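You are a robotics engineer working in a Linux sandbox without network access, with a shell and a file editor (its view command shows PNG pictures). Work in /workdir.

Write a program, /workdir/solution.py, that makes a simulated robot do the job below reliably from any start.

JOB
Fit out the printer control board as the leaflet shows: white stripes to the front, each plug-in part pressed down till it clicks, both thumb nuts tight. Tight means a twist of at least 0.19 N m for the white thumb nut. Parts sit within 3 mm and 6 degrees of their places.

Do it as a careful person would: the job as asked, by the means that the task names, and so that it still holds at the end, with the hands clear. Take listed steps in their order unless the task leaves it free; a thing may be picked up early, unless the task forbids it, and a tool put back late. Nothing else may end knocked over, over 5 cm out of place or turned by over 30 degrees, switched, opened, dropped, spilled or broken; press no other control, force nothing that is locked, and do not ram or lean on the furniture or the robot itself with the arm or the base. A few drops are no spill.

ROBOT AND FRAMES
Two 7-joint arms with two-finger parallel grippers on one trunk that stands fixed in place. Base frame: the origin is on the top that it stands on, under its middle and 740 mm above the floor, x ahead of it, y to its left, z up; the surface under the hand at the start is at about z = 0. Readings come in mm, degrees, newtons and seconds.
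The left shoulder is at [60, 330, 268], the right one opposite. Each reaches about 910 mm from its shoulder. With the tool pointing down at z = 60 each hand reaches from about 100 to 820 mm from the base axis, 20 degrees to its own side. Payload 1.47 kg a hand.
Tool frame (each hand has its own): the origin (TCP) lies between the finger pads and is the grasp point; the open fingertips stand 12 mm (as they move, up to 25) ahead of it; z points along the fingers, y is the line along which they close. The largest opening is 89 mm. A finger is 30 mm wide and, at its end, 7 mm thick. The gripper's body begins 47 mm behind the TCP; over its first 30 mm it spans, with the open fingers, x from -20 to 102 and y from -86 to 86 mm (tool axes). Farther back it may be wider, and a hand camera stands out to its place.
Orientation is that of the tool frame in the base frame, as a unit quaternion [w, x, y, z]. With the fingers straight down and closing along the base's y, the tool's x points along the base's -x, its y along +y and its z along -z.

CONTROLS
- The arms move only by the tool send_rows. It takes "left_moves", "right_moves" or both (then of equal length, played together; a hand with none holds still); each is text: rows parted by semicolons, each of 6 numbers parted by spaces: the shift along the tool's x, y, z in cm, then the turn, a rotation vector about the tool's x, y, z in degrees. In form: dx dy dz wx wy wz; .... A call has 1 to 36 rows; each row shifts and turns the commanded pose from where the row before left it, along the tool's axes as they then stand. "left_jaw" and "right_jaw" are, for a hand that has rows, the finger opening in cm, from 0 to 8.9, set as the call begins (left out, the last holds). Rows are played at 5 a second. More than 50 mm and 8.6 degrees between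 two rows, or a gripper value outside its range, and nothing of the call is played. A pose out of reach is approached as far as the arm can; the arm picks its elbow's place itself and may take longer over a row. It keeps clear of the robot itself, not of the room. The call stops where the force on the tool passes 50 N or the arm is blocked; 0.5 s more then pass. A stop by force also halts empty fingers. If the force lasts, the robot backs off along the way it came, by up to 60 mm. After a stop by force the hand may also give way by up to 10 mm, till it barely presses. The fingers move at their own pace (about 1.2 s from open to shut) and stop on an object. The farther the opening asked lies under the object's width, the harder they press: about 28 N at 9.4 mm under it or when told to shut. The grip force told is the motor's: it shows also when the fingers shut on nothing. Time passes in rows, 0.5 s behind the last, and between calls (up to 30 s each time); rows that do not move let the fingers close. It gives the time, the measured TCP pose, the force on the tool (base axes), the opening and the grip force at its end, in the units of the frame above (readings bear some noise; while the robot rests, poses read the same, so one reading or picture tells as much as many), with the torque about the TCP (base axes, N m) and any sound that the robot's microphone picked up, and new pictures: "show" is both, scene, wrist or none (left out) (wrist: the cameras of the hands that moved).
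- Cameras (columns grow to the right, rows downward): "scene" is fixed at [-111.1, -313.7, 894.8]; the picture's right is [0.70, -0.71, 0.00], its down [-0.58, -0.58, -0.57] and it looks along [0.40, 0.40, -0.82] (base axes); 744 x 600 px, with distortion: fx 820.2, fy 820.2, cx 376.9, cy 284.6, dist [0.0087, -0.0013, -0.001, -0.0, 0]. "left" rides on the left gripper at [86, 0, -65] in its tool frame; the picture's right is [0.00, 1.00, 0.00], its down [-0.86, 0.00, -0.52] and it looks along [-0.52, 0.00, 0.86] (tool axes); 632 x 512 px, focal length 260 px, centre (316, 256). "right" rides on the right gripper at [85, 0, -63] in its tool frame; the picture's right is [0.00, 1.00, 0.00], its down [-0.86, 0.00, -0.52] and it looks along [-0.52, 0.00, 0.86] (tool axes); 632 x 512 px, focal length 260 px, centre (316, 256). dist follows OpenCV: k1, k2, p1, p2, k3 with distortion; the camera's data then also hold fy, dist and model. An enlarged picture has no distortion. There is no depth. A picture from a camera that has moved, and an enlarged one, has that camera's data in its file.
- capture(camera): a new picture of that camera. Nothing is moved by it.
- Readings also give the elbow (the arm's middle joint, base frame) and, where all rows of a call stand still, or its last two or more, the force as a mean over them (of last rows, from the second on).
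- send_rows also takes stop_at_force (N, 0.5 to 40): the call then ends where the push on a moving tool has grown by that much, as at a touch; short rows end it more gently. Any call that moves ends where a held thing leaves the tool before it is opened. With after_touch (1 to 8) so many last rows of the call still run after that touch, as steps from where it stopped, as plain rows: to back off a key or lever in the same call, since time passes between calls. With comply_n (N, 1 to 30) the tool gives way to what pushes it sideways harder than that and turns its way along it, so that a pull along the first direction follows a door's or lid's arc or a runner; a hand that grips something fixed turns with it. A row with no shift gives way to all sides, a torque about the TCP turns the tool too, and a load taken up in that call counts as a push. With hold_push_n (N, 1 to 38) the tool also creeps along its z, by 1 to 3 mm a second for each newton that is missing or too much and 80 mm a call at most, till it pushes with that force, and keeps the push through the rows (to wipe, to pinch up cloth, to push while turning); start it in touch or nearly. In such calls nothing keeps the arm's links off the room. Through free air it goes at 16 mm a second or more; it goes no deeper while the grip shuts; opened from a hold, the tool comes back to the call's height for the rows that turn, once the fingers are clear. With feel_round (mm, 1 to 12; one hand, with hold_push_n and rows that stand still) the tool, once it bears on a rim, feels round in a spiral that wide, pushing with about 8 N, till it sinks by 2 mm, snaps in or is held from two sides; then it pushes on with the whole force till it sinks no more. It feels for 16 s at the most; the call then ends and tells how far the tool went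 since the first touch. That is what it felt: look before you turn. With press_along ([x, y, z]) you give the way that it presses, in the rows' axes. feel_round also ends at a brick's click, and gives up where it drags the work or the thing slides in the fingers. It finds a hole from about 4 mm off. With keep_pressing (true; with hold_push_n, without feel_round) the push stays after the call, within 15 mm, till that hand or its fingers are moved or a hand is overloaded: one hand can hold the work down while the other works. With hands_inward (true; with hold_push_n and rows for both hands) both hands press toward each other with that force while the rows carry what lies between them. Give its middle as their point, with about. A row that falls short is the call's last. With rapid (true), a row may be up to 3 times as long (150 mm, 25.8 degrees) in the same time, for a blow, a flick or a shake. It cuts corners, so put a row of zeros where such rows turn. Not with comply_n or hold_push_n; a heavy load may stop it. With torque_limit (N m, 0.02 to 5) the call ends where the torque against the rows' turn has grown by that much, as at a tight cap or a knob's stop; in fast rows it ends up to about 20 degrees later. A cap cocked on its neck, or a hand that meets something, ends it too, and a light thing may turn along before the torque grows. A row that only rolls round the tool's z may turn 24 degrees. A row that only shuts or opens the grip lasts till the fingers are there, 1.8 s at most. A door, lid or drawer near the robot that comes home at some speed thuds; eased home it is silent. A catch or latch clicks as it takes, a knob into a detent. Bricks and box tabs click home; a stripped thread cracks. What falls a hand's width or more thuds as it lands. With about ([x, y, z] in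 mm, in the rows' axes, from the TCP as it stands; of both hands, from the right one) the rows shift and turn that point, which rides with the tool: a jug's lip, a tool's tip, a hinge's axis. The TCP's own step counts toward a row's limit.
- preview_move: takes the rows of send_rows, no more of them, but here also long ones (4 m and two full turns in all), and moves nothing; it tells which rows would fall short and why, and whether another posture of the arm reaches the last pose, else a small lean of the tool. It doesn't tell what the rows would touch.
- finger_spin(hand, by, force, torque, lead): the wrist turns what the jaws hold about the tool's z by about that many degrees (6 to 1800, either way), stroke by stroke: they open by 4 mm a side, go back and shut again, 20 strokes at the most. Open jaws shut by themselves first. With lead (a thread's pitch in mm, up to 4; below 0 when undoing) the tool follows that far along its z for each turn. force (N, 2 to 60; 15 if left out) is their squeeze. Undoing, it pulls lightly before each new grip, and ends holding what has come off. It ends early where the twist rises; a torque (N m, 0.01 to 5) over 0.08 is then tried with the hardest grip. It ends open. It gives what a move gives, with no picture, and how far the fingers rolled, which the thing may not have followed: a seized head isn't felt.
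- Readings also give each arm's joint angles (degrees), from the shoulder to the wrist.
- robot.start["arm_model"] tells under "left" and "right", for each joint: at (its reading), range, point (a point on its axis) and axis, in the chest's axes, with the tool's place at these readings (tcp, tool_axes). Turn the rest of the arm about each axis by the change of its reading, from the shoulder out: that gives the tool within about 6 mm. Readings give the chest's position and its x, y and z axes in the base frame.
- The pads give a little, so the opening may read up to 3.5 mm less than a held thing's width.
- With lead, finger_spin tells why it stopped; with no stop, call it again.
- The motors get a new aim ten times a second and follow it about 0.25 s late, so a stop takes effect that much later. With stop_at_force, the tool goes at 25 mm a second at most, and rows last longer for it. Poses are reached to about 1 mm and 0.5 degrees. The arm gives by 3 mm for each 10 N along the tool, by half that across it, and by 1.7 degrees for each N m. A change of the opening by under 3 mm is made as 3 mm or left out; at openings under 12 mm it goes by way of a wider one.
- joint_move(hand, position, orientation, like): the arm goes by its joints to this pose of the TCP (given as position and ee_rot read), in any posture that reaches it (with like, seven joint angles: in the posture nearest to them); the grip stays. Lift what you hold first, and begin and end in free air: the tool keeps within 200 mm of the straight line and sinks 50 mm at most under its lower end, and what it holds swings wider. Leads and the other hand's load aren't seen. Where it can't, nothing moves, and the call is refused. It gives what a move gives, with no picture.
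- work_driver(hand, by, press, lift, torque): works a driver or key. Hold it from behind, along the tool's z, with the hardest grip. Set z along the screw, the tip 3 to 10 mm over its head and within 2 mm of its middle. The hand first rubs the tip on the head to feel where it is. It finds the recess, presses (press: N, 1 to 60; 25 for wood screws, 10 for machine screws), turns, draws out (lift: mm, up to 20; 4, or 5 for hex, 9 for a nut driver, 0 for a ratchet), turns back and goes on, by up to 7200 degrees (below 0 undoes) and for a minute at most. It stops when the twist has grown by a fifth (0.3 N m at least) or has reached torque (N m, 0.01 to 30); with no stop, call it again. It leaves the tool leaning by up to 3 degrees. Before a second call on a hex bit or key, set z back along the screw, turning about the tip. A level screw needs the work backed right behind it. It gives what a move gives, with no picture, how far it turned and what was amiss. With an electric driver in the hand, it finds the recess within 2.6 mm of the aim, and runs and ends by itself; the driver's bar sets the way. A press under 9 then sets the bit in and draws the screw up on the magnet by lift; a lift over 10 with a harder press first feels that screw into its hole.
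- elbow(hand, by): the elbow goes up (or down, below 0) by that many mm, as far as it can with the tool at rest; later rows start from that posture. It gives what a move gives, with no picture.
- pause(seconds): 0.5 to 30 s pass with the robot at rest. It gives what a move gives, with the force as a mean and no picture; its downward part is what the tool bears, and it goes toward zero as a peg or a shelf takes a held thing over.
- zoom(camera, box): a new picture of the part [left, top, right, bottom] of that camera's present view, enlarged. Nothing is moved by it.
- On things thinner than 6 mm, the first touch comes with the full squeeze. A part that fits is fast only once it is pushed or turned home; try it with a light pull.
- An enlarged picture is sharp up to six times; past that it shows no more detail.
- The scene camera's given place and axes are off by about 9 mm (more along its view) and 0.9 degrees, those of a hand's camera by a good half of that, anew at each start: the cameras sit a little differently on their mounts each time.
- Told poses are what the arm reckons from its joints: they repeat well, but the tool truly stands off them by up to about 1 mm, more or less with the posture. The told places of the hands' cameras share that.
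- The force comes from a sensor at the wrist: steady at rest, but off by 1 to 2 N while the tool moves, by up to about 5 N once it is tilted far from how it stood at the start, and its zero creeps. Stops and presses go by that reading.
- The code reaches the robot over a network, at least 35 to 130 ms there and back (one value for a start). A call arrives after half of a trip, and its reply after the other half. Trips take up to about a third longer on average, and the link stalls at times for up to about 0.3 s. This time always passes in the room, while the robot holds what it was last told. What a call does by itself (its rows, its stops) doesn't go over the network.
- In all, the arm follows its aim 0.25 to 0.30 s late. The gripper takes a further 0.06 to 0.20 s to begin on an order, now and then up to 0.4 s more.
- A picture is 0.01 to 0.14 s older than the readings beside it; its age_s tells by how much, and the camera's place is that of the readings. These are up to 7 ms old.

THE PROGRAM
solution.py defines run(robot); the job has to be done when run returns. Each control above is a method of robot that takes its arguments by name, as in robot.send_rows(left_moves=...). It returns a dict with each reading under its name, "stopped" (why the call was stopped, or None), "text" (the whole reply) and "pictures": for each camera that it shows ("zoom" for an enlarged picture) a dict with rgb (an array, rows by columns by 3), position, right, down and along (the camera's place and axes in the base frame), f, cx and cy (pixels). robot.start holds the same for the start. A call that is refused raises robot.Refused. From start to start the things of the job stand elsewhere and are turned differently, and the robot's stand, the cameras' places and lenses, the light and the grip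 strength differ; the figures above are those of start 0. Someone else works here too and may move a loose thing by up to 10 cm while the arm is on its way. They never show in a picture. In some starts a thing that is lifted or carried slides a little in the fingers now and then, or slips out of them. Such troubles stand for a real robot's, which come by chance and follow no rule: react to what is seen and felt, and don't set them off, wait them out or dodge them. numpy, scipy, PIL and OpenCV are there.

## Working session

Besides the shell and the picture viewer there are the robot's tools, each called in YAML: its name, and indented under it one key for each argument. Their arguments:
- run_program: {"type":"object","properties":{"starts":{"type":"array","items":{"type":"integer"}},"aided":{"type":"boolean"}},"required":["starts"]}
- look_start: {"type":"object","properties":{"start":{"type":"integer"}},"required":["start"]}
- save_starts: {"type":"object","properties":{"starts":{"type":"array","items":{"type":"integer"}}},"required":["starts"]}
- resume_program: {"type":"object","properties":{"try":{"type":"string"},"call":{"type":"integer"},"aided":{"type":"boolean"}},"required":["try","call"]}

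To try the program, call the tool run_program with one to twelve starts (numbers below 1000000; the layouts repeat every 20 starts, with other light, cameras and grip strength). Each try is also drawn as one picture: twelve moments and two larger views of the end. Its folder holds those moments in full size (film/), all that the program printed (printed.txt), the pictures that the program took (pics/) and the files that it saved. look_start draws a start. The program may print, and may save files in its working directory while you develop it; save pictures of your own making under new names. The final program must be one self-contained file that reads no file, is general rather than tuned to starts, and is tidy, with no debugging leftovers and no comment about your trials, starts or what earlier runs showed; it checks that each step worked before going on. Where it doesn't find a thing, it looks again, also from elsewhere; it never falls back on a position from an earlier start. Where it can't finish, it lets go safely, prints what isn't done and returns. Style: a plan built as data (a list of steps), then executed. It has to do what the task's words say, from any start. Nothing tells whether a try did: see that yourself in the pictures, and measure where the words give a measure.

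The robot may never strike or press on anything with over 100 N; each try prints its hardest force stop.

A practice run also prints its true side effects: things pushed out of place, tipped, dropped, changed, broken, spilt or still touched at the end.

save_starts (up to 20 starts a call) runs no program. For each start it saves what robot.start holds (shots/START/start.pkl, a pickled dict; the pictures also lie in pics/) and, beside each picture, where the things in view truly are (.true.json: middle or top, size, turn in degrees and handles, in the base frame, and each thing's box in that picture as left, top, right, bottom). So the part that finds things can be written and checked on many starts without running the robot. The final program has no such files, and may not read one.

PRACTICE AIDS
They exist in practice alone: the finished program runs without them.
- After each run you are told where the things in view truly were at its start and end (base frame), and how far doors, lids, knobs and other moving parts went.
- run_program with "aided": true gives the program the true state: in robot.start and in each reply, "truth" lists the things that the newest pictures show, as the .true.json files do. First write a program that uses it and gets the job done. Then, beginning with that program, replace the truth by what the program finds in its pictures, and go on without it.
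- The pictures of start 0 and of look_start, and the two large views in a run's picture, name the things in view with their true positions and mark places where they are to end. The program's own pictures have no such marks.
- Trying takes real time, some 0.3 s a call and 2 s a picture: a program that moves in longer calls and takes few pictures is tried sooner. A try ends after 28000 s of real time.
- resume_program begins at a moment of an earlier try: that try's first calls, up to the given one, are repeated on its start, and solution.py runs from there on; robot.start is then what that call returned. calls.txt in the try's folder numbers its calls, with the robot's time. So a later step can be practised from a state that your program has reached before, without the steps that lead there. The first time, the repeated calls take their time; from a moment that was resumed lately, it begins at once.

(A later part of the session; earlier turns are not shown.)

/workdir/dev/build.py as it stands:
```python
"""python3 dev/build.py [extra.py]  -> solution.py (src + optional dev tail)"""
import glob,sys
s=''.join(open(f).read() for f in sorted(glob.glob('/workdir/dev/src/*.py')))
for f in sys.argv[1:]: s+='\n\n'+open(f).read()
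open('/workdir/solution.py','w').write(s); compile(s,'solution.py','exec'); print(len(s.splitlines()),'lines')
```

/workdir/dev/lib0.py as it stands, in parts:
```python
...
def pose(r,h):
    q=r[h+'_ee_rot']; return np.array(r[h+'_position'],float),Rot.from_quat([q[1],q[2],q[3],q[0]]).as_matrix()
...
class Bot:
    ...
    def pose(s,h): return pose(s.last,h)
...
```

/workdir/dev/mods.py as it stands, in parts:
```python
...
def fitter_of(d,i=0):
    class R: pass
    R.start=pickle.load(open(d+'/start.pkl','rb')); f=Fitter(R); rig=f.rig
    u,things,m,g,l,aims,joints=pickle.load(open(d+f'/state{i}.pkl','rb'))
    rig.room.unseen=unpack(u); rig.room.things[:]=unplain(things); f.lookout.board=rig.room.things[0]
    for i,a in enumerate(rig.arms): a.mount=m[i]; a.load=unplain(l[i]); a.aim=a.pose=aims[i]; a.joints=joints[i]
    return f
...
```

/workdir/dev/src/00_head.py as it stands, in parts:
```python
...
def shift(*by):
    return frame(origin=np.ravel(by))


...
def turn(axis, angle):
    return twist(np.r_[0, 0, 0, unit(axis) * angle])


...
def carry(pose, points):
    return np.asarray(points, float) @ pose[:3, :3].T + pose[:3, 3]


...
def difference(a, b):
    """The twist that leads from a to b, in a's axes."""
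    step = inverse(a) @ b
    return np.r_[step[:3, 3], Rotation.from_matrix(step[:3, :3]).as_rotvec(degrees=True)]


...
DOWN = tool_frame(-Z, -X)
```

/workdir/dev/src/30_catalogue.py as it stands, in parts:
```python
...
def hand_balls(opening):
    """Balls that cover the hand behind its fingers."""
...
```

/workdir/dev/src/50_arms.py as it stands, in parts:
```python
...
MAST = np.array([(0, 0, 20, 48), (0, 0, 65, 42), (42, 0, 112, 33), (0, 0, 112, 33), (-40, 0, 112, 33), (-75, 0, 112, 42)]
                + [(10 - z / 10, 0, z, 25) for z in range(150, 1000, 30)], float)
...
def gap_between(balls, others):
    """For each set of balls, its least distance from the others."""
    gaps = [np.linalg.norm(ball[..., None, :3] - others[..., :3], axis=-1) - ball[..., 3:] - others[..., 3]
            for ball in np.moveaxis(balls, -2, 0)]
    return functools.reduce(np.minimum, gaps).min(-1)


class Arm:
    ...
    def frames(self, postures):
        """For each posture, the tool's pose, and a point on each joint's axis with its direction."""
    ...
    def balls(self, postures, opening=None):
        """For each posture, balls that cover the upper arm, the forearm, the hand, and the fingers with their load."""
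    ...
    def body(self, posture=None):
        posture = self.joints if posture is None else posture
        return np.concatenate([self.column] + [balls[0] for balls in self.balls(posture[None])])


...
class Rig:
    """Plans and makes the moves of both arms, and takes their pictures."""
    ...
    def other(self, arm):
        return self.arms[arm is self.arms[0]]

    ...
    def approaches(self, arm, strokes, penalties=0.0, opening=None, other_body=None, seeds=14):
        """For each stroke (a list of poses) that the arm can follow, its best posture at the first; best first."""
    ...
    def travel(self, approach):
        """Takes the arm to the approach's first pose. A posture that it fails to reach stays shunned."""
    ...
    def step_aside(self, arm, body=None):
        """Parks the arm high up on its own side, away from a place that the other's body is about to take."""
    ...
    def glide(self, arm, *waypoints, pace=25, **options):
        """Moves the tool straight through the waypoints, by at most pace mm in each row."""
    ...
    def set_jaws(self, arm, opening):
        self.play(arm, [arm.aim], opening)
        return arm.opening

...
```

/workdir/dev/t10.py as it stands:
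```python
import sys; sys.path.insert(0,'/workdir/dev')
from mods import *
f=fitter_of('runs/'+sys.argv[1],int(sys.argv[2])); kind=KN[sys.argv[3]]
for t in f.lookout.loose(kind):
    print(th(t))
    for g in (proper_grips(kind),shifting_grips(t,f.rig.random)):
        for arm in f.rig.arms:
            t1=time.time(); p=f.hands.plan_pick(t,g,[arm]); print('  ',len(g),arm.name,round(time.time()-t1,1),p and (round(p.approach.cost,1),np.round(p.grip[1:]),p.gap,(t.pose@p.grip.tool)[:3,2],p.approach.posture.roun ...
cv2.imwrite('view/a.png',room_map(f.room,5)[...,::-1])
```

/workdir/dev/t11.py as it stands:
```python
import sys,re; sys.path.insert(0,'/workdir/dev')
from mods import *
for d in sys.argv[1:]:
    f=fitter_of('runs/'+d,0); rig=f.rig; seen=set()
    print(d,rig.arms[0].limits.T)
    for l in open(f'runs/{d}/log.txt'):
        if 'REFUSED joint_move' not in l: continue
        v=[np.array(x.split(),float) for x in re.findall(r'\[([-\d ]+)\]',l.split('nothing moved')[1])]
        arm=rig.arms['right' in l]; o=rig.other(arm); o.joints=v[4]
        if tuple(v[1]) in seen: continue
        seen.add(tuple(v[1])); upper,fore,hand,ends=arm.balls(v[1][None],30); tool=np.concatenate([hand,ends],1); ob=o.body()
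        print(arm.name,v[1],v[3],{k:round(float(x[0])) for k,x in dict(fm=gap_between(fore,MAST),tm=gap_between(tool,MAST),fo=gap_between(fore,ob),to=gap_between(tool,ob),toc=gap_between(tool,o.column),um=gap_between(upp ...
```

```bash
cd /workdir; python3 dev/t11.py 032_start15 032_start16 032_start17 032_start18 029_start12 029_start10 2>&1 | cut -c1-250 | head -60
```

```text
032_start15 [[-175. -116. -175.   -3. -175.  -95. -175.]
 [ 175.  118.  175.  181.  175.  178.  175.]]
left [ 27. -20.  25. 136. -84.  -6. -32.] [ 295. -139.  356.] {'fm': 163, 'tm': 120, 'fo': 359, 'to': 171, 'toc': 177, 'um': 242, 'tc': 255, 'fc': 202, 'tu': 177, 'wu': 152, 'hf': 128}
left [ 45.  -7.  27. 143. -89.  24. -35.] [ 244. -126.  186.] {'fm': 91, 'tm': 31, 'fo': 263, 'to': 161, 'toc': 166, 'um': 233, 'tc': 234, 'fc': 169, 'tu': 171, 'wu': 126, 'hf': 148}
left [ 34. -15.  21. 137. -66.  21. -36.] [373. -90. 302.] {'fm': 157, 'tm': 142, 'fo': 330, 'to': 207, 'toc': 213, 'um': 242, 'tc': 285, 'fc': 199, 'tu': 218, 'wu': 153, 'hf': 147}
left [ 44. -22.   5. 147. -67.  18. -16.] [371. -25. 273.] {'fm': 181, 'tm': 156, 'fo': 378, 'to': 248, 'toc': 254, 'um': 262, 'tc': 236, 'fc': 153, 'tu': 198, 'wu': 137, 'hf': 145}
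left [ 45. -24.   7. 144. -66.  24. -16.] [386. -24. 320.] {'fm': 168, 'tm': 145, 'fo': 371, 'to': 249, 'toc': 255, 'um': 265, 'tc': 253, 'fc': 168, 'tu': 212, 'wu': 145, 'hf': 148}
left [ 32. -20.  17. 147. -55.  17.  -3.] [376. -25. 257.] {'fm': 169, 'tm': 163, 'fo': 360, 'to': 259, 'toc': 265, 'um': 248, 'tc': 246, 'fc': 158, 'tu': 194, 'wu': 124, 'hf': 145}
left [ 32. -23.  16. 144. -56.  23.  -3.] [401. -12. 301.] {'fm': 174, 'tm': 169, 'fo': 368, 'to': 289, 'toc': 295, 'um': 251, 'tc': 262, 'fc': 172, 'tu': 209, 'wu': 135, 'hf': 147}
left [ 32. -23.  16. 146. -51.  10.  37.] [378. -45. 304.] {'fm': 170, 'tm': 164, 'fo': 366, 'to': 291, 'toc': 302, 'um': 251, 'tc': 252, 'fc': 165, 'tu': 197, 'wu': 129, 'hf': 140}
left [ 36. -29.  29. 139. -68.  -9.  26.] [ 173. -175.  410.] {'fm': 92, 'tm': 38, 'fo': 329, 'to': 134, 'toc': 140, 'um': 258, 'tc': 256, 'fc': 192, 'tu': 175, 'wu': 136, 'hf': 125}
left [ 34. -24.  19. 136. -61.   7.  30.] [ 345. -112.  405.] {'fm': 155, 'tm': 127, 'fo': 356, 'to': 236, 'toc': 267, 'um': 253, 'tc': 287, 'fc': 202, 'tu': 217, 'wu': 159, 'hf': 138}
left [ 11. -30.  37. 136. -57.  14.  14.] [388. -71. 411.] {'fm': 136, 'tm': 131, 'fo': 352, 'to': 238, 'toc': 297, 'um': 229, 'tc': 294, 'fc': 202, 'tu': 208, 'wu': 139, 'hf': 143}
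left [ 14. -20.  38. 142. -53.  33.  14.] [405.  10. 257.] {'fm': 150, 'tm': 160, 'fo': 330, 'to': 285, 'toc': 291, 'um': 229, 'tc': 277, 'fc': 181, 'tu': 201, 'wu': 118, 'hf': 151}
left [ 33. -19.  27. 133. -56.  29.  13.] [357. -96. 347.] {'fm': 120, 'tm': 118, 'fo': 313, 'to': 215, 'toc': 238, 'um': 244, 'tc': 315, 'fc': 211, 'tu': 240, 'wu': 161, 'hf': 150}
left [ 44. -15.  23. 129. -65.  19.  14.] [ 286. -178.  378.] {'fm': 99, 'tm': 77, 'fo': 293, 'to': 161, 'toc': 167, 'um': 245, 'tc': 321, 'fc': 220, 'tu': 243, 'wu': 179, 'hf': 146}
left [ 42. -23.   5. 149. -53.   8.  18.] [361. -40. 285.] {'fm': 178, 'tm': 172, 'fo': 379, 'to': 288, 'toc': 294, 'um': 263, 'tc': 235, 'fc': 149, 'tu': 196, 'wu': 131, 'hf': 139}
left [ 46. -26.   7. 141. -60.  20.  19.] [369. -54. 357.] {'fm': 160, 'tm': 141, 'fo': 371, 'to': 263, 'toc': 293, 'um': 270, 'tc': 272, 'fc': 185, 'tu': 225, 'wu': 156, 'hf': 146}
left [ 31. -13.  23. 140. -67.  15. -35.] [360. -88. 259.] {'fm': 162, 'tm': 142, 'fo': 332, 'to': 198, 'toc': 204, 'um': 238, 'tc': 267, 'fc': 188, 'tu': 199, 'wu': 140, 'hf': 143}
left [ 25. -11.  37. 133. -80.   3. -36.] [ 266. -180.  300.] {'fm': 132, 'tm': 89, 'fo': 295, 'to': 112, 'toc': 118, 'um': 230, 'tc': 278, 'fc': 211, 'tu': 187, 'wu': 148, 'hf': 135}
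left [ 34. -23.  27. 133. -76.  14. -39.] [ 301. -145.  404.] {'fm': 123, 'tm': 75, 'fo': 331, 'to': 164, 'toc': 170, 'um': 249, 'tc': 289, 'fc': 211, 'tu': 211, 'wu': 159, 'hf': 143}
left [ 48. -13.   6. 140. -68.  15. -34.] [358. -90. 268.] {'fm': 167, 'tm': 147, 'fo': 339, 'to': 196, 'toc': 202, 'um': 249, 'tc': 266, 'fc': 187, 'tu': 218, 'wu': 160, 'hf': 143}
left [ 67. -14.   0. 130. -64.  49. -29.] [367. -76. 342.] {'fm': 112, 'tm': 120, 'fo': 302, 'to': 202, 'toc': 208, 'um': 258, 'tc': 328, 'fc': 218, 'tu': 277, 'wu': 203, 'hf': 152}
left [ 49. -17.   6. 138. -69.  21. -34.] [374. -81. 316.] {'fm': 164, 'tm': 142, 'fo': 346, 'to': 210, 'toc': 216, 'um': 256, 'tc': 277, 'fc': 195, 'tu': 229, 'wu': 167, 'hf': 147}
left [ 38. -21.  11. 147. -57.  16.  -2.] [375. -26. 263.] {'fm': 172, 'tm': 162, 'fo': 367, 'to': 256, 'toc': 262, 'um': 255, 'tc': 244, 'fc': 157, 'tu': 198, 'wu': 131, 'hf': 144}
left [ 29. -25.  37. 127. -92.   5.   0.] [ 211. -198.  447.] {'fm': 82, 'tm': 24, 'fo': 309, 'to': 117, 'toc': 142, 'um': 244, 'tc': 292, 'fc': 225, 'tu': 198, 'wu': 171, 'hf': 137}
left [ 32. -30.  25. 146. -71.  13.  -5.] [315. -77. 342.] {'fm': 134, 'tm': 85, 'fo': 357, 'to': 188, 'toc': 194, 'um': 256, 'tc': 234, 'fc': 157, 'tu': 170, 'wu': 116, 'hf': 142}
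032_start16 [[-175. -116. -175.   -3. -175.  -95. -175.]
 [ 175.  118.  175.  181.  175.  178.  175.]]
right [ 79.  66.  -3.  13.   0. 106. 156.] [199. 321. 230.] {'fm': 69, 'tm': 285, 'fo': 40, 'to': 22, 'toc': 28, 'um': 62, 'tc': 508, 'fc': 253, 'tu': 214, 'wu': 434, 'hf': 114}
032_start17 [[-175. -116. -175.   -3. -175.  -95. -175.]
 [ 175.  118.  175.  181.  175.  178.  175.]]
right [ 35.   2.  -1. 145.  64.  62.  24.] [256.  -1. 116.] {'fm': 251, 'tm': 143, 'fo': 358, 'to': 262, 'toc': 295, 'um': 247, 'tc': 250, 'fc': 164, 'tu': 238, 'wu': 148, 'hf': 150}
left [ 87.  20.  -4. 116.   2.  44. 102.] [ 122. -187.   86.] {'fm': 43, 'tm': 110, 'fo': 99, 'to': 48, 'toc': 48, 'um': 127, 'tc': 403, 'fc': 246, 'tu': 294, 'wu': 281, 'hf': 153}
left [ 88.  15.  -5. 112.   2.  53. 102.] [ 122. -187.  146.] {'fm': 46, 'tm': 127, 'fo': 121, 'to': 40, 'toc': 46, 'um': 146, 'tc': 406, 'fc': 251, 'tu': 300, 'wu': 295, 'hf': 152}
left [ 89.  20.  -6. 116.   3.  44. 102.] [ 122. -187.   86.] {'fm': 41, 'tm': 110, 'fo': 99, 'to': 47, 'toc': 47, 'um': 125, 'tc': 403, 'fc': 246, 'tu': 294, 'wu': 284, 'hf': 153}
left [ 89.  15.  -6. 112.   2.  53. 102.] [ 122. -187.  146.] {'fm': 45, 'tm': 127, 'fo': 121, 'to': 40, 'toc': 46, 'um': 145, 'tc': 406, 'fc': 251, 'tu': 300, 'wu': 296, 'hf': 152}
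left [ 81.  20.   2. 116.  -1.  44. 104.] [ 122. -187.   86.] {'fm': 51, 'tm': 110, 'fo': 101, 'to': 48, 'toc': 48, 'um': 133, 'tc': 402, 'fc': 246, 'tu': 294, 'wu': 272, 'hf': 153}
left [ 81.  15.   2. 112.  -1.  53. 104.] [ 122. -187.  146.] {'fm': 54, 'tm': 129, 'fo': 122, 'to': 42, 'toc': 47, 'um': 151, 'tc': 406, 'fc': 251, 'tu': 300, 'wu': 285, 'hf': 152}
left [ 63.  22.  23. 114. -12.  46. -87.] [ 108. -193.   90.] {'fm': 61, 'tm': 117, 'fo': 103, 'to': 32, 'toc': 32, 'um': 152, 'tc': 408, 'fc': 249, 'tu': 295, 'wu': 249, 'hf': 153}
left [ 62.  16.  25. 111.  -8.  54. -89.] [ 108. -193.  150.] {'fm': 59, 'tm': 133, 'fo': 129, 'to': 25, 'toc': 27, 'um': 165, 'tc': 408, 'fc': 252, 'tu': 301, 'wu': 259, 'hf': 152}
left [-162.  -79.  -88.  109.  -79.   88.  148.] [ 122. -187.   87.] {'fm': 101, 'tm': 115, 'fo': 115, 'to': 44, 'toc': 44, 'um': 258, 'tc': 407, 'fc': 254, 'tu': 309, 'wu': 318, 'hf': 137}
left [-162.  -75.  -82.  106.  -73.   93.  147.] [ 122. -187.  147.] {'fm': 107, 'tm': 130, 'fo': 140, 'to': 41, 'toc': 47, 'um': 258, 'tc': 406, 'fc': 257, 'tu': 297, 'wu': 331, 'hf': 133}
left [-162.  -72.  -92.  110.  -74.   82.  147.] [ 122. -187.   86.] {'fm': 95, 'tm': 111, 'fo': 115, 'to': 46, 'toc': 46, 'um': 258, 'tc': 404, 'fc': 253, 'tu': 308, 'wu': 315, 'hf': 141}
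left [-162.  -68.  -86.  107.  -68.   87.  145.] [ 122. -187.  146.] {'fm': 96, 'tm': 126, 'fo': 137, 'to': 41, 'toc': 47, 'um': 257, 'tc': 404, 'fc': 256, 'tu': 309, 'wu': 328, 'hf': 138}
032_start18 [[-175. -116. -175.   -3. -175.  -95. -175.]
 [ 175.  118.  175.  181.  175.  178.  175.]]
left [ 85.  21.  -1. 112. -18.  61. 140.] [ 158. -137.   89.] {'fm': 44, 'tm': 95, 'fo': 97, 'to': 35, 'toc': 41, 'um': 124, 'tc': 369, 'fc': 251, 'tu': 304, 'wu': 280, 'hf': 151}
029_start12 [[-175. -116. -175.   -3. -175.  -95. -175.]
 [ 175.  118.  175.  181.  175.  178.  175.]]
left [ 71.  13.   9. 115.  -3.  52. -75.] [ 155. -173.  146.] {'fm': 76, 'tm': 128, 'fo': 118, 'to': 40, 'toc': 40, 'um': 168, 'tc': 394, 'fc': 248, 'tu': 300, 'wu': 267, 'hf': 152}
029_start10 [[-175. -116. -175.   -3. -175.  -95. -175.]
 [ 175.  118.  175.  181.  175.  178.  175.]]
right [  76.   20.    8.  113.   -4.   46. -102.] [118. 195.  97.] {'fm': 56, 'tm': 131, 'fo': 37, 'to': -27, 'toc': 29, 'um': 138, 'tc': 415, 'fc': 250, 'tu': 295, 'wu': 296, 'hf': 152}
```

```bash
cd /workdir && cat > /tmp/a.py <<'E'
import sys; sys.path.insert(0,'/workdir/dev')
from mods import *
f=fitter_of('runs/032_start15',1); rig=f.rig; arm=rig.arms[0]; o=rig.other(arm); o.joints=np.array([8,-36,-20,118,-12,96,110.])
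def comp(q,op=12):
    upper,fore,hand,ends=arm.balls(np.array(q,float)[None],op); tool=np.concatenate([hand,ends],1); ob=o.body()
    return {k:round(float(x[0])) for k,x in dict(fm=gap_between(fore,MAST),tm=gap_between(tool,MAST),fo=gap_between(fore,ob),to=gap_between(tool,ob),um=gap_between(upper[:,3:],np.r_[MAST,ob]),tc=gap_between(tool,arm.column),tu=gap_between(tool,upper),hf=gap_between(hand[:,:-2],fore[:,3:])+15).items()}
for q in ([14,-38,49,129,-151,-63,-27],[29,-23,38,136,-119,-20,-32],[27,-20,25,136,-84,-6,-32]):
    T=arm.frames(np.array(q,float)[None]); print(q,comp(q)); print(T[0][0].round(2)); print(T[1][0].round())
print(hand_balls(12))
E
python3 /tmp/a.py; sed -n '/===== 1 /,$p' runs/032_start15/log.txt | grep -v " rec " | head -40 | cut -c1-220; sed -n 295,310p runs/032_start15/calls.txt | cut -c1-200
```

```text
[14, -38, 49, 129, -151, -63, -27] {'fm': 43, 'tm': 33, 'fo': 299, 'to': 272, 'um': 233, 'tc': 114, 'tu': 32, 'hf': 52}
[[ -0.2    0.97   0.17  90.66]
 [  0.95   0.23  -0.23  35.2 ]
 [ -0.26   0.12  -0.96 266.77]
 [  0.     0.     0.     1.  ]]
[[  60.  330.  268.]
 [  60.  330.  268.]
 [-115.  374.  499.]
 [ -98.  328.  520.]
 [  95.   35.  525.]
 [  95.   35.  525.]
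 [  65.   69.  410.]]
[29, -23, 38, 136, -119, -20, -32] {'fm': 88, 'tm': 31, 'fo': 305, 'to': 110, 'um': 242, 'tc': 209, 'tu': 121, 'hf': 113}
[[  -0.53    0.83    0.19  120.92]
 [   0.47    0.47   -0.75 -132.64]
 [  -0.71   -0.31   -0.64  277.01]
 [   0.      0.      0.      1.  ]]
[[ 60. 330. 268.]
 [ 60. 330. 268.]
 [-40. 385. 538.]
 [-23. 339. 554.]
 [142.  41. 467.]
 [142.  41. 467.]
 [ 93. -20. 372.]]
[27, -20, 25, 136, -84, -6, -32] {'fm': 163, 'tm': 120, 'fo': 359, 'to': 171, 'um': 242, 'tc': 255, 'tu': 177, 'hf': 128}
[[  -0.82    0.19    0.53  296.39]
 [  -0.31    0.63   -0.71 -138.92]
 [  -0.47   -0.75   -0.46  355.07]
 [   0.      0.      0.      1.  ]]
[[ 60. 330. 268.]
 [ 60. 330. 268.]
 [-29. 375. 543.]
 [  0. 335. 560.]
 [226.  81. 470.]
 [226.  81. 470.]
 [217. -33. 425.]]
[[   0.     16.    -16.68   17.  ]
 [   0.     35.    -36.68   16.  ]
 [   0.     38.    -68.     20.  ]
 [   0.     28.    -65.     28.  ]
 [   0.     22.   -100.     36.  ]
 [   0.    -16.    -16.68   17.  ]
 [   0.    -35.    -36.68   16.  ]
 [   0.    -38.    -68.     20.  ]
 [   0.    -28.    -65.     28.  ]
 [   0.    -22.   -100.     36.  ]
 [   0.      0.    -65.     28.  ]
 [   0.      0.   -135.     48.  ]
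 [   0.      0.   -175.     45.  ]
 [ -46.      0.    -97.     26.  ]
 [  92.      0.    -75.     26.  ]
 [  66.      0.   -103.     20.  ]
 [   0.      0.   -215.     50.  ]
 [   0.      0.   -260.     55.  ]]
[169 208s] ===== 1 green driver cpu 67 real 244
[186 243s] pick right [ 27.84  -5.01  11.2   67.4  -72.13 -72.13] [22.4  6.1] 6
[189 252s]  closed 22.4 [-0.1  0.2  0.1] [-0.62 -0.12  0.13  0.07  0.02 -0.14]
[191 254s]   twins [(0.91, 996), (0.72, 867)]
[191 254s]   load 065 [ 0.11  0.41 -0.   -0.    0.   -0.06] [-0.36  0.45  0.03]   0.91
[191 254s] put down right [220.   164.02   9.81]
[195 262s]     reply send_rows stopped in row 10 (right hand): the force on the tool changed by as much as was asked; the commanded pose now lies on the row's line, as far along as the tool got | stopped in row 10 (right
[217 305s]   route 068 [22.41 21.73]
[217 305s] TROUBLE the right arm finds no free way
[239 348s]   route 073 [46.   16.02]
[239 348s] TROUBLE the right arm finds no free way
[251 380s]   route 077 [21.56 19.77]
[251 380s] TROUBLE the right arm finds no free way
[255 398s]   route 078 [21.56 13.71]
[255 398s] TROUBLE the right arm finds no free way
[274 438s] POSTURE [ 47.2  47.9 170.4 111.5 -61.  137.9 -32.2] [110.74 -63.84  22.94 120.31  -9.63  85.48 -89.85]
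[276 445s]   route 082 [46.   22.78]
[276 445s] TROUBLE the right arm finds no free way
[286 470s]   route 084 [22.74 24.54]
[286 470s] TROUBLE the right arm finds no free way
[296 499s] pick left [ 20.02  -0.    -2.73  -0.   -92.29  -0.  ] [20.3 26.1] 6
[299 506s]  closed 20.4 [-0.1 -0.1  0.2] [ 0.04  0.1   0.16 -0.04 -0.1  -0.04]
[301 508s]   twins [(0.91, 839), (0.48, 718)]
[301 508s]   load 086 [-0.67 -0.    0.04 -0.    2.13  0.  ] [ 0.18  0.26 -0.02]   0.91
[301 508s] put down left [345.   135.98   9.81]
[303 513s] REFUSED joint_move it found no way there; nothing moved left [  14  -38   49  129 -151  -63  -27] [ 27 -20  25 136 -84  -6 -32] [ 93  35 271] [ 295 -139  356] other [  8 -36 -20 118 -12  96 110]
[304 515s] REFUSED joint_move it found no way there; nothing moved left [  29  -23   38  136 -119  -20  -32] [ 45  -7  27 143 -89  24 -35] [ 120 -133  277] [ 244 -126  186] other [  8 -36 -20 118 -12  96 110]
[304 515s] REFUSED joint_move it found no way there; nothing moved left [  29  -23   38  136 -119  -20  -32] [ 34 -15  21 137 -66  21 -36] [ 120 -133  277] [373 -90 302] other [  8 -36 -20 118 -12  96 110]
[304 515s] TROUBLE the left arm's moves were refused
[305 516s] put down left [262.24 207.76   9.81]
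[305 516s] REFUSED joint_move it found no way there; nothing moved left [  29  -23   38  136 -119  -20  -32] [ 44 -22   5 147 -67  18 -16] [ 120 -133  277] [371 -25 273] other [  8 -36 -20 118 -12  96 110]
[305 516s] REFUSED joint_move it found no way there; nothing moved left [  29  -23   38  136 -119  -20  -32] [ 45 -24   7 144 -66  24 -16] [ 120 -133  277] [386 -24 320] other [  8 -36 -20 118 -12  96 110]
[305 516s] REFUSED joint_move it found no way there; nothing moved left [  29  -23   38  136 -119  -20  -32] [ 45 -24   7 144 -66  24 -16] [ 120 -133  277] [386 -24 320] other [  8 -36 -20 118 -12  96 110]
[305 516s] TROUBLE the left arm's moves were refused
[306 519s] put down left [259.02 175.     9.81]
[306 519s] REFUSED joint_move it found no way there; nothing moved left [  29  -23   38  136 -119  -20  -32] [ 32 -20  17 147 -55  17  -3] [ 120 -133  277] [376 -25 257] other [  8 -36 -20 118 -12  96 110]
[306 519s] REFUSED joint_move it found no way there; nothing moved left [  29  -23   38  136 -119  -20  -32] [ 32 -23  16 144 -56  23  -3] [ 120 -133  277] [401 -12 301] other [  8 -36 -20 118 -12  96 110]
[306 519s] REFUSED joint_move it found no way there; nothing moved left [  29  -23   38  136 -119  -20  -32] [ 32 -23  16 144 -56  23  -3] [ 120 -133  277] [401 -12 301] other [  8 -36 -20 118 -12  96 110]
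[306 519s] TROUBLE the left arm's moves were refused
[307 522s] put down left [345.   114.02   9.81]
295 498.7 s capture
296 498.9 s zoom
297 502.8 s send_rows
298 504.6 s send_rows
299 505.8 s send_rows
300 507.6 s send_rows
301 507.7 s zoom
302 510.6 s joint_move
303 512.6 s joint_move
304 514.6 s joint_move
305 516.5 s pause
306 518.9 s pause
307 521.5 s pause
308 524.1 s pause
309 528.0 s pause
310 530.9 s pause
```

View /workdir/runs/032_start15/film.png

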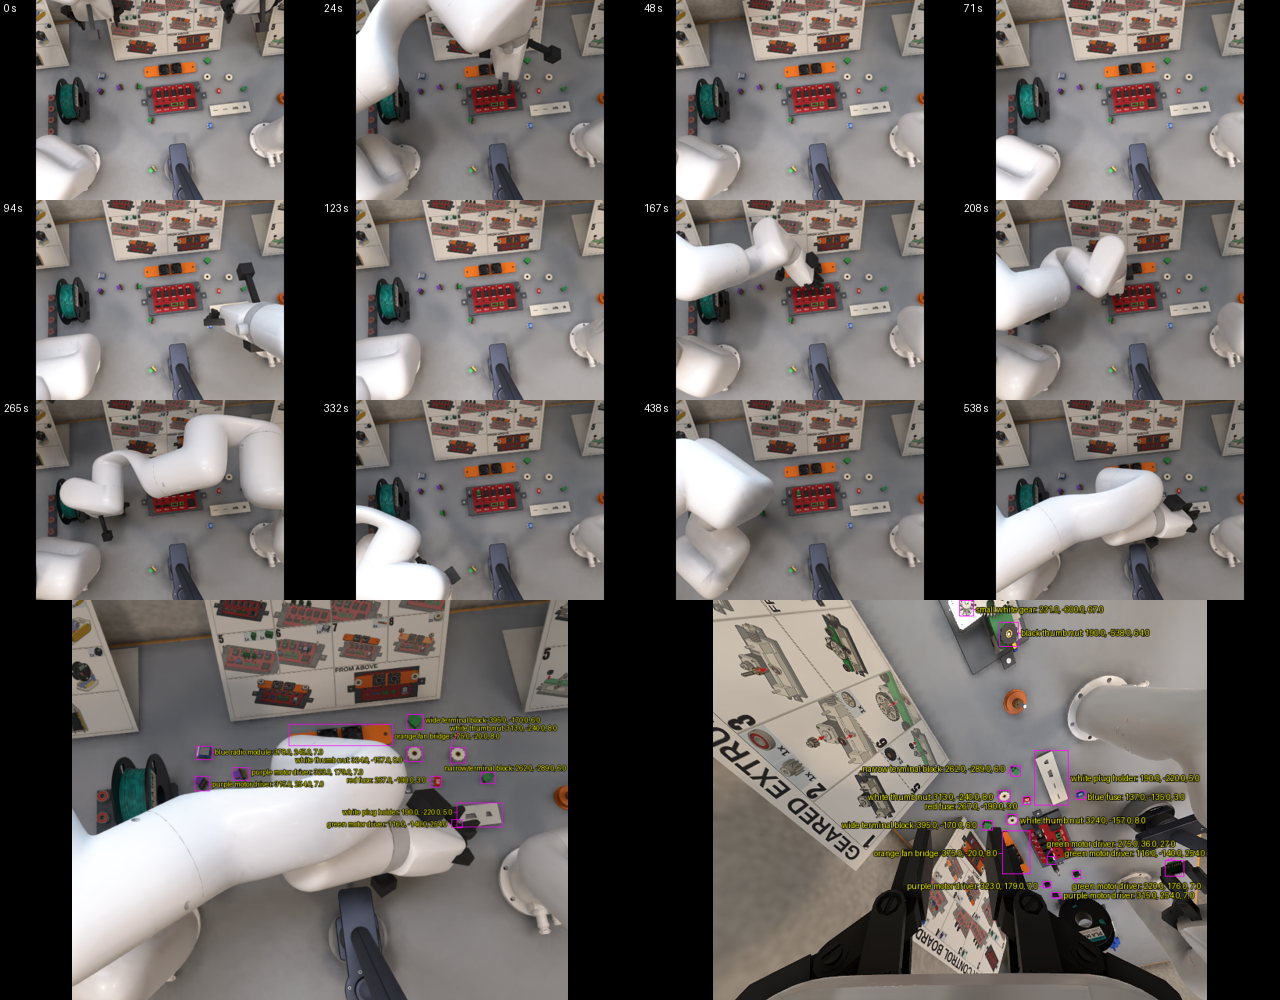

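```bash
cd /workdir && python3 dev/t10.py 032_start16 9 "radio module" 2>&1 | cut -c1-250; sed -n '/===== 9 /,$p' runs/032_start16/log.txt | grep -v " rec " | head -40 | cut -c1-200
```

```text
radio module [207.4 341.3   7.2] up[0. 0. 1.] q0.71
   26 left 0.1 None
   26 right 0.0 None
   958 left 1.7 (np.float64(12.9), array([ 23., 100.]), 6, array([-0.  ,  0.01, -1.  ]), array([ 57., -30., -43., 165., 149., -43., 144.]), array([23.]))
   958 right 1.7 (np.float64(5.1), array([23., 94.]), 6, array([-0.  ,  0.02, -1.  ]), array([ 74.,  51.,   6.,  65.,  -4.,  63., -23.]), array([24.]))
[699 1028s] ===== 9 radio module cpu 228 real 882
[716 1054s] pick right [  -0.     -4.59   29.24 -125.44  125.44    3.96] [ 22.9 100. ] 6
[718 1059s]     reply send_rows None | right hand out of reach, approached as far as the arm can: row 2 (row 2: the arm would meet the robot's body; short by 4.0 mm and 0.0 degrees)
[718 1059s] TROUBLE the fingers met something on their way to the radio module
[722 1066s] POSTURE [ 77.9  35.6  -3.5  30.1 -10.5 129.8   2.8] [ 79.19  41.4  -10.76  19.75  -5.8  134.55   0.46]
[753 1115s] pick right [  -0.      6.01   29.61  125.38 -125.38    4.08] [22.9 92.9] 6
[755 1120s]     reply send_rows None | right hand out of reach, approached as far as the arm can: row 2 (row 2: the arm would meet the robot's body; short by 4.0 mm and 0.0 degrees)
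[755 1120s] TROUBLE the fingers met something on their way to the radio module
[779 1159s] pick right [   0.      6.57   31.28 -124.15  124.15    6.6 ] [22.9 64. ] 6
[781 1164s]     reply send_rows None | right hand out of reach, approached as far as the arm can: row 2 (row 2: the arm would meet the robot's body; short by 4.0 mm and 0.0 degrees)
[781 1164s] TROUBLE the fingers met something on their way to the radio module
[786 1176s]   route 171 [24.61 27.09]
[786 1176s] TROUBLE the right arm finds no free way
[815 1232s] POSTURE [102.9  20.  -29.5  39.8  -2.3  99.4 154.3] [ 88.68  36.64 -21.4    7.     1.85 114.38 153.29]
[818 1234s] pick right [   0.      0.36   28.63 -124.49 -124.49   -5.91] [ 22.9 100. ] 6
[820 1238s]     reply send_rows None | right hand out of reach, approached as far as the arm can: row 1 (row 1: the arm would meet the robot's body; short by 3.0 mm and 0.0 degrees)
[820 1238s] TROUBLE the fingers met something on their way to the radio module
[823 1243s] REFUSED joint_move it found no way there; nothing moved right [ 79  65  -2  36   0  83 156] [ 79  66  -3  13   0 106 156] [204 348 100] [199 321 230] other [  78  -42  -48  107  -30  102 -
[846 1292s] pick right [   0.      2.2    30.74  121.36 -121.36   11.96] [22.9 80.1] 6
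[848 1298s]     reply send_rows None | right hand out of reach, approached as far as the arm can: row 3 (row 3: the arm would meet the robot's body; short by 4.0 mm and 0.0 degrees)
[848 1298s] TROUBLE the fingers met something on their way to the radio module
[857 1314s] pick right [  -0.     -0.73   29.43 -126.09  126.09    2.58] [ 22.9 100. ] 6
[859 1319s]     reply send_rows None | right hand out of reach, approached as far as the arm can: row 2 (row 2: the arm would meet the robot's body; short by 4.0 mm and 0.0 degrees)
[859 1319s] TROUBLE the fingers met something on their way to the radio module
[863 1328s] POSTURE [-106.6  -63.5  -61.9   19.2 -115.9  122.9  -16.4] [-103.98  -64.87  -46.89   17.44 -133.42  125.1   -18.67]
[891 1370s] pick left [   0.     -6.1    30.54  123.23 -123.23    8.42] [22.9 72.2] 6
[893 1374s]     reply send_rows None | left hand out of reach, approached as far as the arm can: row 2 (row 2: the arm would meet the robot's body; short by 4.0 mm and 0.0 degrees)
[893 1374s] TROUBLE the fingers met something on their way to the radio module
[916 1412s] pick right [  -0.     -4.23   28.   -125.34  125.34    4.17] [ 22.9 100. ] 6
[918 1416s]     reply send_rows None | right hand out of reach, approached as far as the arm can: row 2 (row 2: the arm would meet the robot's body; short by 4.0 mm and 0.0 degrees)
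[918 1416s] TROUBLE the fingers met something on their way to the radio module
[926 1429s] pick right [  -0.      5.84   27.4   126.26 -126.26    2.23] [22.9 92.4] 6
[928 1435s]     reply send_rows None | right hand out of reach, approached as far as the arm can: row 2 (row 2: the arm would meet the robot's body; short by 4.0 mm and 0.0 degrees)
[928 1435s] TROUBLE the fingers met something on their way to the radio module
[958 1478s] pick left [   0.     -6.89   27.34  126.69 -126.69    1.29] [22.9 83.6] 6
[960 1482s]     reply send_rows None | left hand out of reach, approached as far as the arm can: row 1 (row 1: the arm would meet the robot's body; short by 4.0 mm and 0.0 degrees)
[960 1482s] TROUBLE the fingers met something on their way to the radio module
[983 1521s] pick right [  -0.      2.68   29.63  120.05 -120.05   14.33] [22.9 90.8] 6
[985 1528s]     reply send_rows None | right hand out of reach, approached as far as the arm can: row 3 (row 3: the arm would meet the robot's body; short by 4.0 mm and 0.0 degrees)
[985 1528s] TROUBLE the fingers met something on their way to the radio module
```

View /workdir/runs/032_start16/film.png

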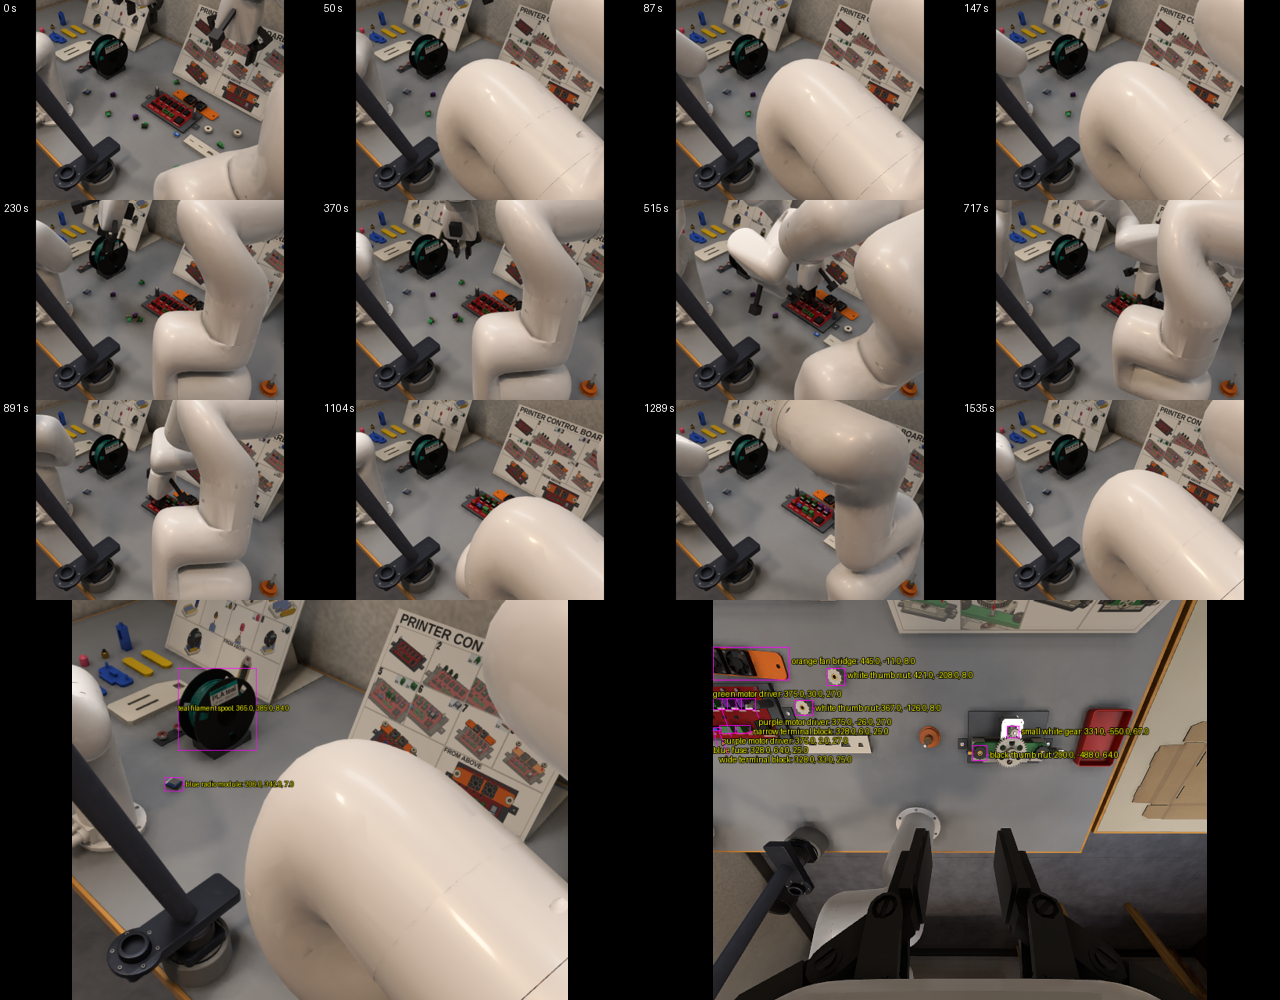

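```bash
cd /workdir && cat > dev/x_test.py <<'E'
def _preview(rig,arm,poses,jaw=None):
    rows=[difference(a,b)/(10,10,10,1,1,1) for a,b in zip([arm.pose,*poses],poses)]
    o={arm.name+"_moves":"; ".join(" ".join(f"{v:.4f}" for v in r) for r in rows)}
    r=rig.robot.preview_move(**o); return r
def run(robot):
    rig=Rig(robot); L,R=rig.arms; rig.room.unseen[:]=False; rig.room.unseen[-1]=False
    for a in rig.arms: rig.glide(a,shift(0,0,400-a.pose[2,3])@a.pose,pace=45,opening=35)
    rig.room.unseen[0,0,0]=True
    rig.step_aside(L); print(L.joints,L.pose[:3,3],L.points[0],R.points[0])
    c=L.points[0]
    first=True
    for bearing in (0,-45,-90):
      for yaw in (0,90,180,270):
        out=[]
        for d in (130,150,170,200):
            p=c*(1,1,0)+carry(turn(Z,bearing),X)*d
            T=lambda z: shift(p+Z*z)@turn(Z,bearing+yaw)@DOWN
            mid=shift(p*(1,1,0)+carry(turn(Z,bearing),X)*110+Z*200)@turn(Z,bearing+yaw)@DOWN
            r=_preview(rig,R,[mid,T(200),T(100),T(60),T(25)])
            if first: print(r.keys()); first=False
            print(bearing,yaw,d,r['text'][:420].replace('\n',' / '))
E
python3 dev/build.py dev/x_debug.py dev/x_test.py
```

```text
2239 lines
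```

run_program:
  starts: [16]

```text
start 16: the program ran to its end; ended at 8 s after 51 calls; force stops 0; side effects: none; picture: runs/033_start16/film.png
truly, at the start (base frame, mm): orange fan bridge middle [445.0, -11.0, 8.0], turned -94.0 degrees; green motor driver middle [235.0, 47.0, 7.0], turned 29.0 degrees; green motor driver middle [187.0, 184.0, 7.0], turned -113.0 degrees; green motor driver middle [495.0, 121.0, 7.0], turned 151.0 degrees; purple motor driver middle [265.0, 254.0, 7.0], turned 51.0 degrees; purple motor driver middle [240.0, 100.0, 7.0], turned 79.0 degrees; blue radio module middle [206.0, 342.0, 7.0], turned -168.0 degrees; red fuse middle [252.0, -270.0, 3.0], turned -168.0 degrees; blue fuse middle [280.0, -59.0, 3.0], turned 94.0 degrees; wide terminal block middle [177.0, -152.0, 6.0], turned 39.0 degrees; narrow terminal block middle [342.0, -195.0, 6.0], turned -109.0 degrees; white thumb nut middle [367.0, -126.0, 8.0], turned -28.0 degrees; white thumb nut middle [421.0, -208.0, 8.0], turned -86.0 degrees; teal filament spool middle [365.0, 385.0, 84.0], turned 0.0 degrees; white plug holder middle [290.0, -170.0, 5.0], turned -90.0 degrees; clogged drive shaft middle [305.0, -380.0, 39.0], turned -90.0 degrees
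truly, at the end (base frame, mm): orange fan bridge middle [445.0, -11.0, 8.0], turned -94.0 degrees; green motor driver middle [235.0, 47.0, 7.0], turned 29.0 degrees; green motor driver middle [187.0, 184.0, 7.0], turned -113.0 degrees; green motor driver middle [495.0, 121.0, 7.0], turned 151.0 degrees; purple motor driver middle [265.0, 254.0, 7.0], turned 51.0 degrees; purple motor driver middle [240.0, 100.0, 7.0], turned 79.0 degrees; blue radio module middle [206.0, 342.0, 7.0], turned -168.0 degrees; red fuse middle [252.0, -270.0, 3.0], turned -168.0 degrees; blue fuse middle [280.0, -59.0, 3.0], turned 94.0 degrees; wide terminal block middle [177.0, -152.0, 6.0], turned 39.0 degrees; narrow terminal block middle [342.0, -195.0, 6.0], turned -109.0 degrees; white thumb nut middle [367.0, -126.0, 8.0], turned -28.0 degrees; white thumb nut middle [421.0, -208.0, 8.0], turned -86.0 degrees; teal filament spool middle [365.0, 385.0, 84.0], turned 0.0 degrees; ball bearing middle [324.0, 485.0, 15.0], turned -90.0 degrees; ball bearing middle [282.0, 485.0, 15.0], turned -90.0 degrees
ith the tool turned by [15.0, 0.0, 0.0] degrees about the base axes)
-90 0 170 right hand would fall short: row 2, 3, 4, 5 (row 2: the arm would meet the other arm; short by 29.0 mm and 0.0 degrees; no clear posture reaches the last pose from here; it does with the tool turned by [0.0, 15.0, 0.0] degrees about the base axes)
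-90 0 200 right hand would fall short: row 3, 4, 5 (row 3: the arm would meet the other arm; short by 98.0 mm and 0.0 degrees; another posture of the arm reaches the last pose)
-90 90 130 right hand would fall short: row 2, 3, 4, 5 (row 2: the arm would meet the other arm; short by 28.0 mm and 0.0 degrees; no clear posture reaches the last pose from here; it does with the tool turned by [11.0, 11.0, 0.0] degrees about the base axes)
-90 90 150 right hand would fall short: row 2, 3 (row 2: the arm would meet the other arm; short by 8.0 mm and 0.0 degrees; another posture of the arm reaches the last pose)
-90 90 170 every row is in reach
-90 90 200 right hand would fall short: row 1, 2 (row 1: the arm would meet the robot's body; short by 24.0 mm and 0.0 degrees; another posture of the arm reaches the last pose)
-90 180 130 right hand would fall short: row 2, 3, 4, 5 (row 2: joint 1, 7 at its end (1 is at the shoulder); short by 71.0 mm and 0.0 degrees; no clear posture reaches the last pose from here; it does with the tool turned by [0.0, 15.0, 0.0] degrees about the base axes)
-90 180 150 right hand would fall short: row 2, 3, 4, 5 (row 2: joint 1, 7 at its end (1 is at the shoulder); short by 51.0 mm and 0.0 degrees; another posture of the arm reaches the last pose)
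-90 180 170 right hand would fall short: row 2, 3, 4, 5 (row 2: joint 1, 7 at its end (1 is at the shoulder); short by 31.0 mm and 0.0 degrees; another posture of the arm reaches the last pose)
-90 180 200 right hand would fall short: row 3, 4, 5 (row 3: joint 1, 7 at its end (1 is at the shoulder); short by 99.0 mm and 0.0 degrees; another posture of the arm reaches the last pose)
-90 270 130 right hand would fall short: row 2, 3, 4, 5 (row 2: the arm would meet the other arm; short by 28.0 mm and 0.0 degrees; no clear posture reaches the last pose from here; it does with the tool turned by [15.0, 0.0, 0.0] degrees about the base axes)
-90 270 150 right hand would fall short: row 2 (row 2: the arm would meet the other arm; short by 8.0 mm and 0.0 degrees; another posture of the arm reaches the last pose)
-90 270 170 every row is in reach
-90 270 200 every row is in reach
```

```bash
cd /workdir && head -3 runs/033_start16/printed.txt | cut -c1-300; tail -n +3 runs/033_start16/printed.txt | sed 's/right hand would fall short//; s/the arm would meet//; s/ and 0.0 degrees//; s/; no clear posture.*/ NO/; s/; another posture.*/ OTHER/' | cut -c1-110 | head -34
```

```text
[  41.   -47.6  -35.4  116.4  -26.   103.9 -111.3] [330.5 449.7 399.9] [ 60.  329.9 268.1] [  60.  -330.1  268.1]
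dict_keys(['stopped', 'text', 'right hand would fall short', 'pictures'])
0 0 130 right hand would fall short: row 1, 2, 3, 4, 5 (row 1: the arm would meet the other arm; short by 14.0 mm and 0.0 degrees; no clear posture reaches the last pose from here)
0 0 130 : row 1, 2, 3, 4, 5 (row 1:  the other arm; short by 14.0 mm NO
0 0 150 : row 1, 2, 3, 4, 5 (row 1: the arm is stretched; short by 11.0 mm NO
0 0 170 : row 1, 2, 3, 4, 5 (row 1: the arm is stretched; short by 22.0 mm NO
0 0 200 : row 1, 2, 3 (row 1: the arm is stretched; short by 38.0 mm OTHER
0 90 130 : row 1, 2, 3, 4, 5 (row 1: joint 7 at its end (1 is at the shoulder); short by 29.0 mm and 5.0 degre
0 90 150 : row 1, 2, 5 (row 1: joint 7 at its end (1 is at the shoulder); short by 37.0 mm and 6.0 degrees NO
0 90 170 : row 1, 2 (row 1: joint 7 at its end (1 is at the shoulder); short by 47.0 mm and 8.0 degrees OTHER
0 90 200 : row 1, 2 (row 1: joint 7 at its end (1 is at the shoulder); short by 65.0 mm and 11.0 degrees OTHER
0 180 130 : row 1, 2, 3 (row 1:  the other arm; short by 14.0 mm and 5.0 degrees OTHER
0 180 150 : row 1, 2, 3 (row 1: the arm is stretched; short by 11.0 mm and 4.0 degrees OTHER
0 180 170 : row 1, 2, 3 (row 1: the arm is stretched; short by 22.0 mm and 7.0 degrees OTHER
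0 180 200 : row 1, 2, 3 (row 1: the arm is stretched; short by 38.0 mm and 13.0 degrees OTHER
0 270 130 : row 1, 2, 3, 4, 5 (row 1:  the other arm; short by 14.0 mm and 2.0 degrees NO
0 270 150 : row 1, 2, 3, 5 (row 1: the arm is stretched; short by 11.0 mm and 2.0 degrees NO
0 270 170 : row 1, 2, 3 (row 1: the arm is stretched; short by 22.0 mm and 4.0 degrees OTHER
0 270 200 : row 1, 2, 3 (row 1: the arm is stretched; short by 37.0 mm and 6.0 degrees OTHER
-45 0 130 : row 2, 3, 4, 5 (row 2:  the other arm; short by 46.0 mm NO
-45 0 150 : row 2, 3, 4, 5 (row 2:  the other arm; short by 26.0 mm NO
-45 0 170 : row 2, 3, 4, 5 (row 2:  the other arm; short by 6.0 mm NO
-45 0 200 every row is in reach
-45 90 130 : row 3, 4, 5 (row 3:  the other arm; short by 77.0 mm NO
-45 90 150 every row is in reach
-45 90 170 every row is in reach
-45 90 200 every row is in reach
-45 180 130 : row 1, 2, 3, 4, 5 (row 1: joint 1, 7 at its end (1 is at the shoulder); short by 82.0 mm and 27.
-45 180 150 : row 1, 2, 3, 4, 5 (row 1: joint 1, 7 at its end (1 is at the shoulder); short by 78.0 mm and 27.
-45 180 170 : row 1, 2, 3, 4, 5 (row 1: joint 1, 7 at its end (1 is at the shoulder); short by 75.0 mm and 27.
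-45 180 200 : row 1, 2, 3, 4, 5 (row 1: joint 1, 7 at its end (1 is at the shoulder); short by 73.0 mm and 28.
-45 270 130 : row 3, 4, 5 (row 3:  the other arm; short by 77.0 mm NO
-45 270 150 every row is in reach
-45 270 170 every row is in reach
-45 270 200 every row is in reach
-90 0 130 : row 2, 3, 4, 5 (row 2:  the other arm; short by 70.0 mm NO
-90 0 150 : row 2, 3, 4, 5 (row 2:  the other arm; short by 50.0 mm NO
```

```bash
cd /workdir && cat > dev/x_test.py <<'E'
def _preview(rig,arm,poses,jaw=None):
    rows=[difference(a,b)/(10,10,10,1,1,1) for a,b in zip([arm.pose,*poses],poses)]
    o={arm.name+"_moves":"; ".join(" ".join(f"{v:.4f}" for v in r) for r in rows)}
    t=rig.robot.preview_move(**o)['text']; m=re.search(r'\(row (\d+): (.*?); short by ([\d.]+)',t)
    return (int(m[1]),m[2].replace('the arm would meet ','').replace("the robot's ",'').replace('the other arm','arm')[:12],float(m[3])) if m else (0,'-',0)
def run(robot):
    rig=Rig(robot); L,R=rig.arms; rig.room.unseen[:]=False
    for a in rig.arms: rig.glide(a,shift(0,0,400-a.pose[2,3])@a.pose,pace=45,opening=35)
    rig.room.unseen[0,0,0]=True
    rig.step_aside(R); print(R.joints)
    c=R.points[0]
    for bearing in (0,20,45,90):
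      for yaw in (90,180):
        T=lambda d,z: shift(c*(1,1,0)+carry(turn(Z,bearing),X)*d+Z*z)@turn(Z,bearing+yaw)@DOWN
        ap=rig.approaches(L,[[T(185,140),T(185,60)]],other_body=R.body())
        if not ap: print('no',bearing,yaw); continue
        try: rig.travel(ap[0])
        except Trouble as e: print(e); continue
        for op in (35,89):
            rig.set_jaws(L,op); out=[]
            for z in (15,30,50,80,130):
                row,why,short=_preview(rig,L,[T(185,z),T(60,z)])
                out.append(f'z{z}: {why} {60+short if row==2 else -short:.0f}')
            print(bearing,yaw,op,L.joints.round(),' | '.join(out))
        rig.set_jaws(L,35)
E
python3 dev/build.py dev/x_debug.py dev/x_test.py
```

```text
2243 lines
```

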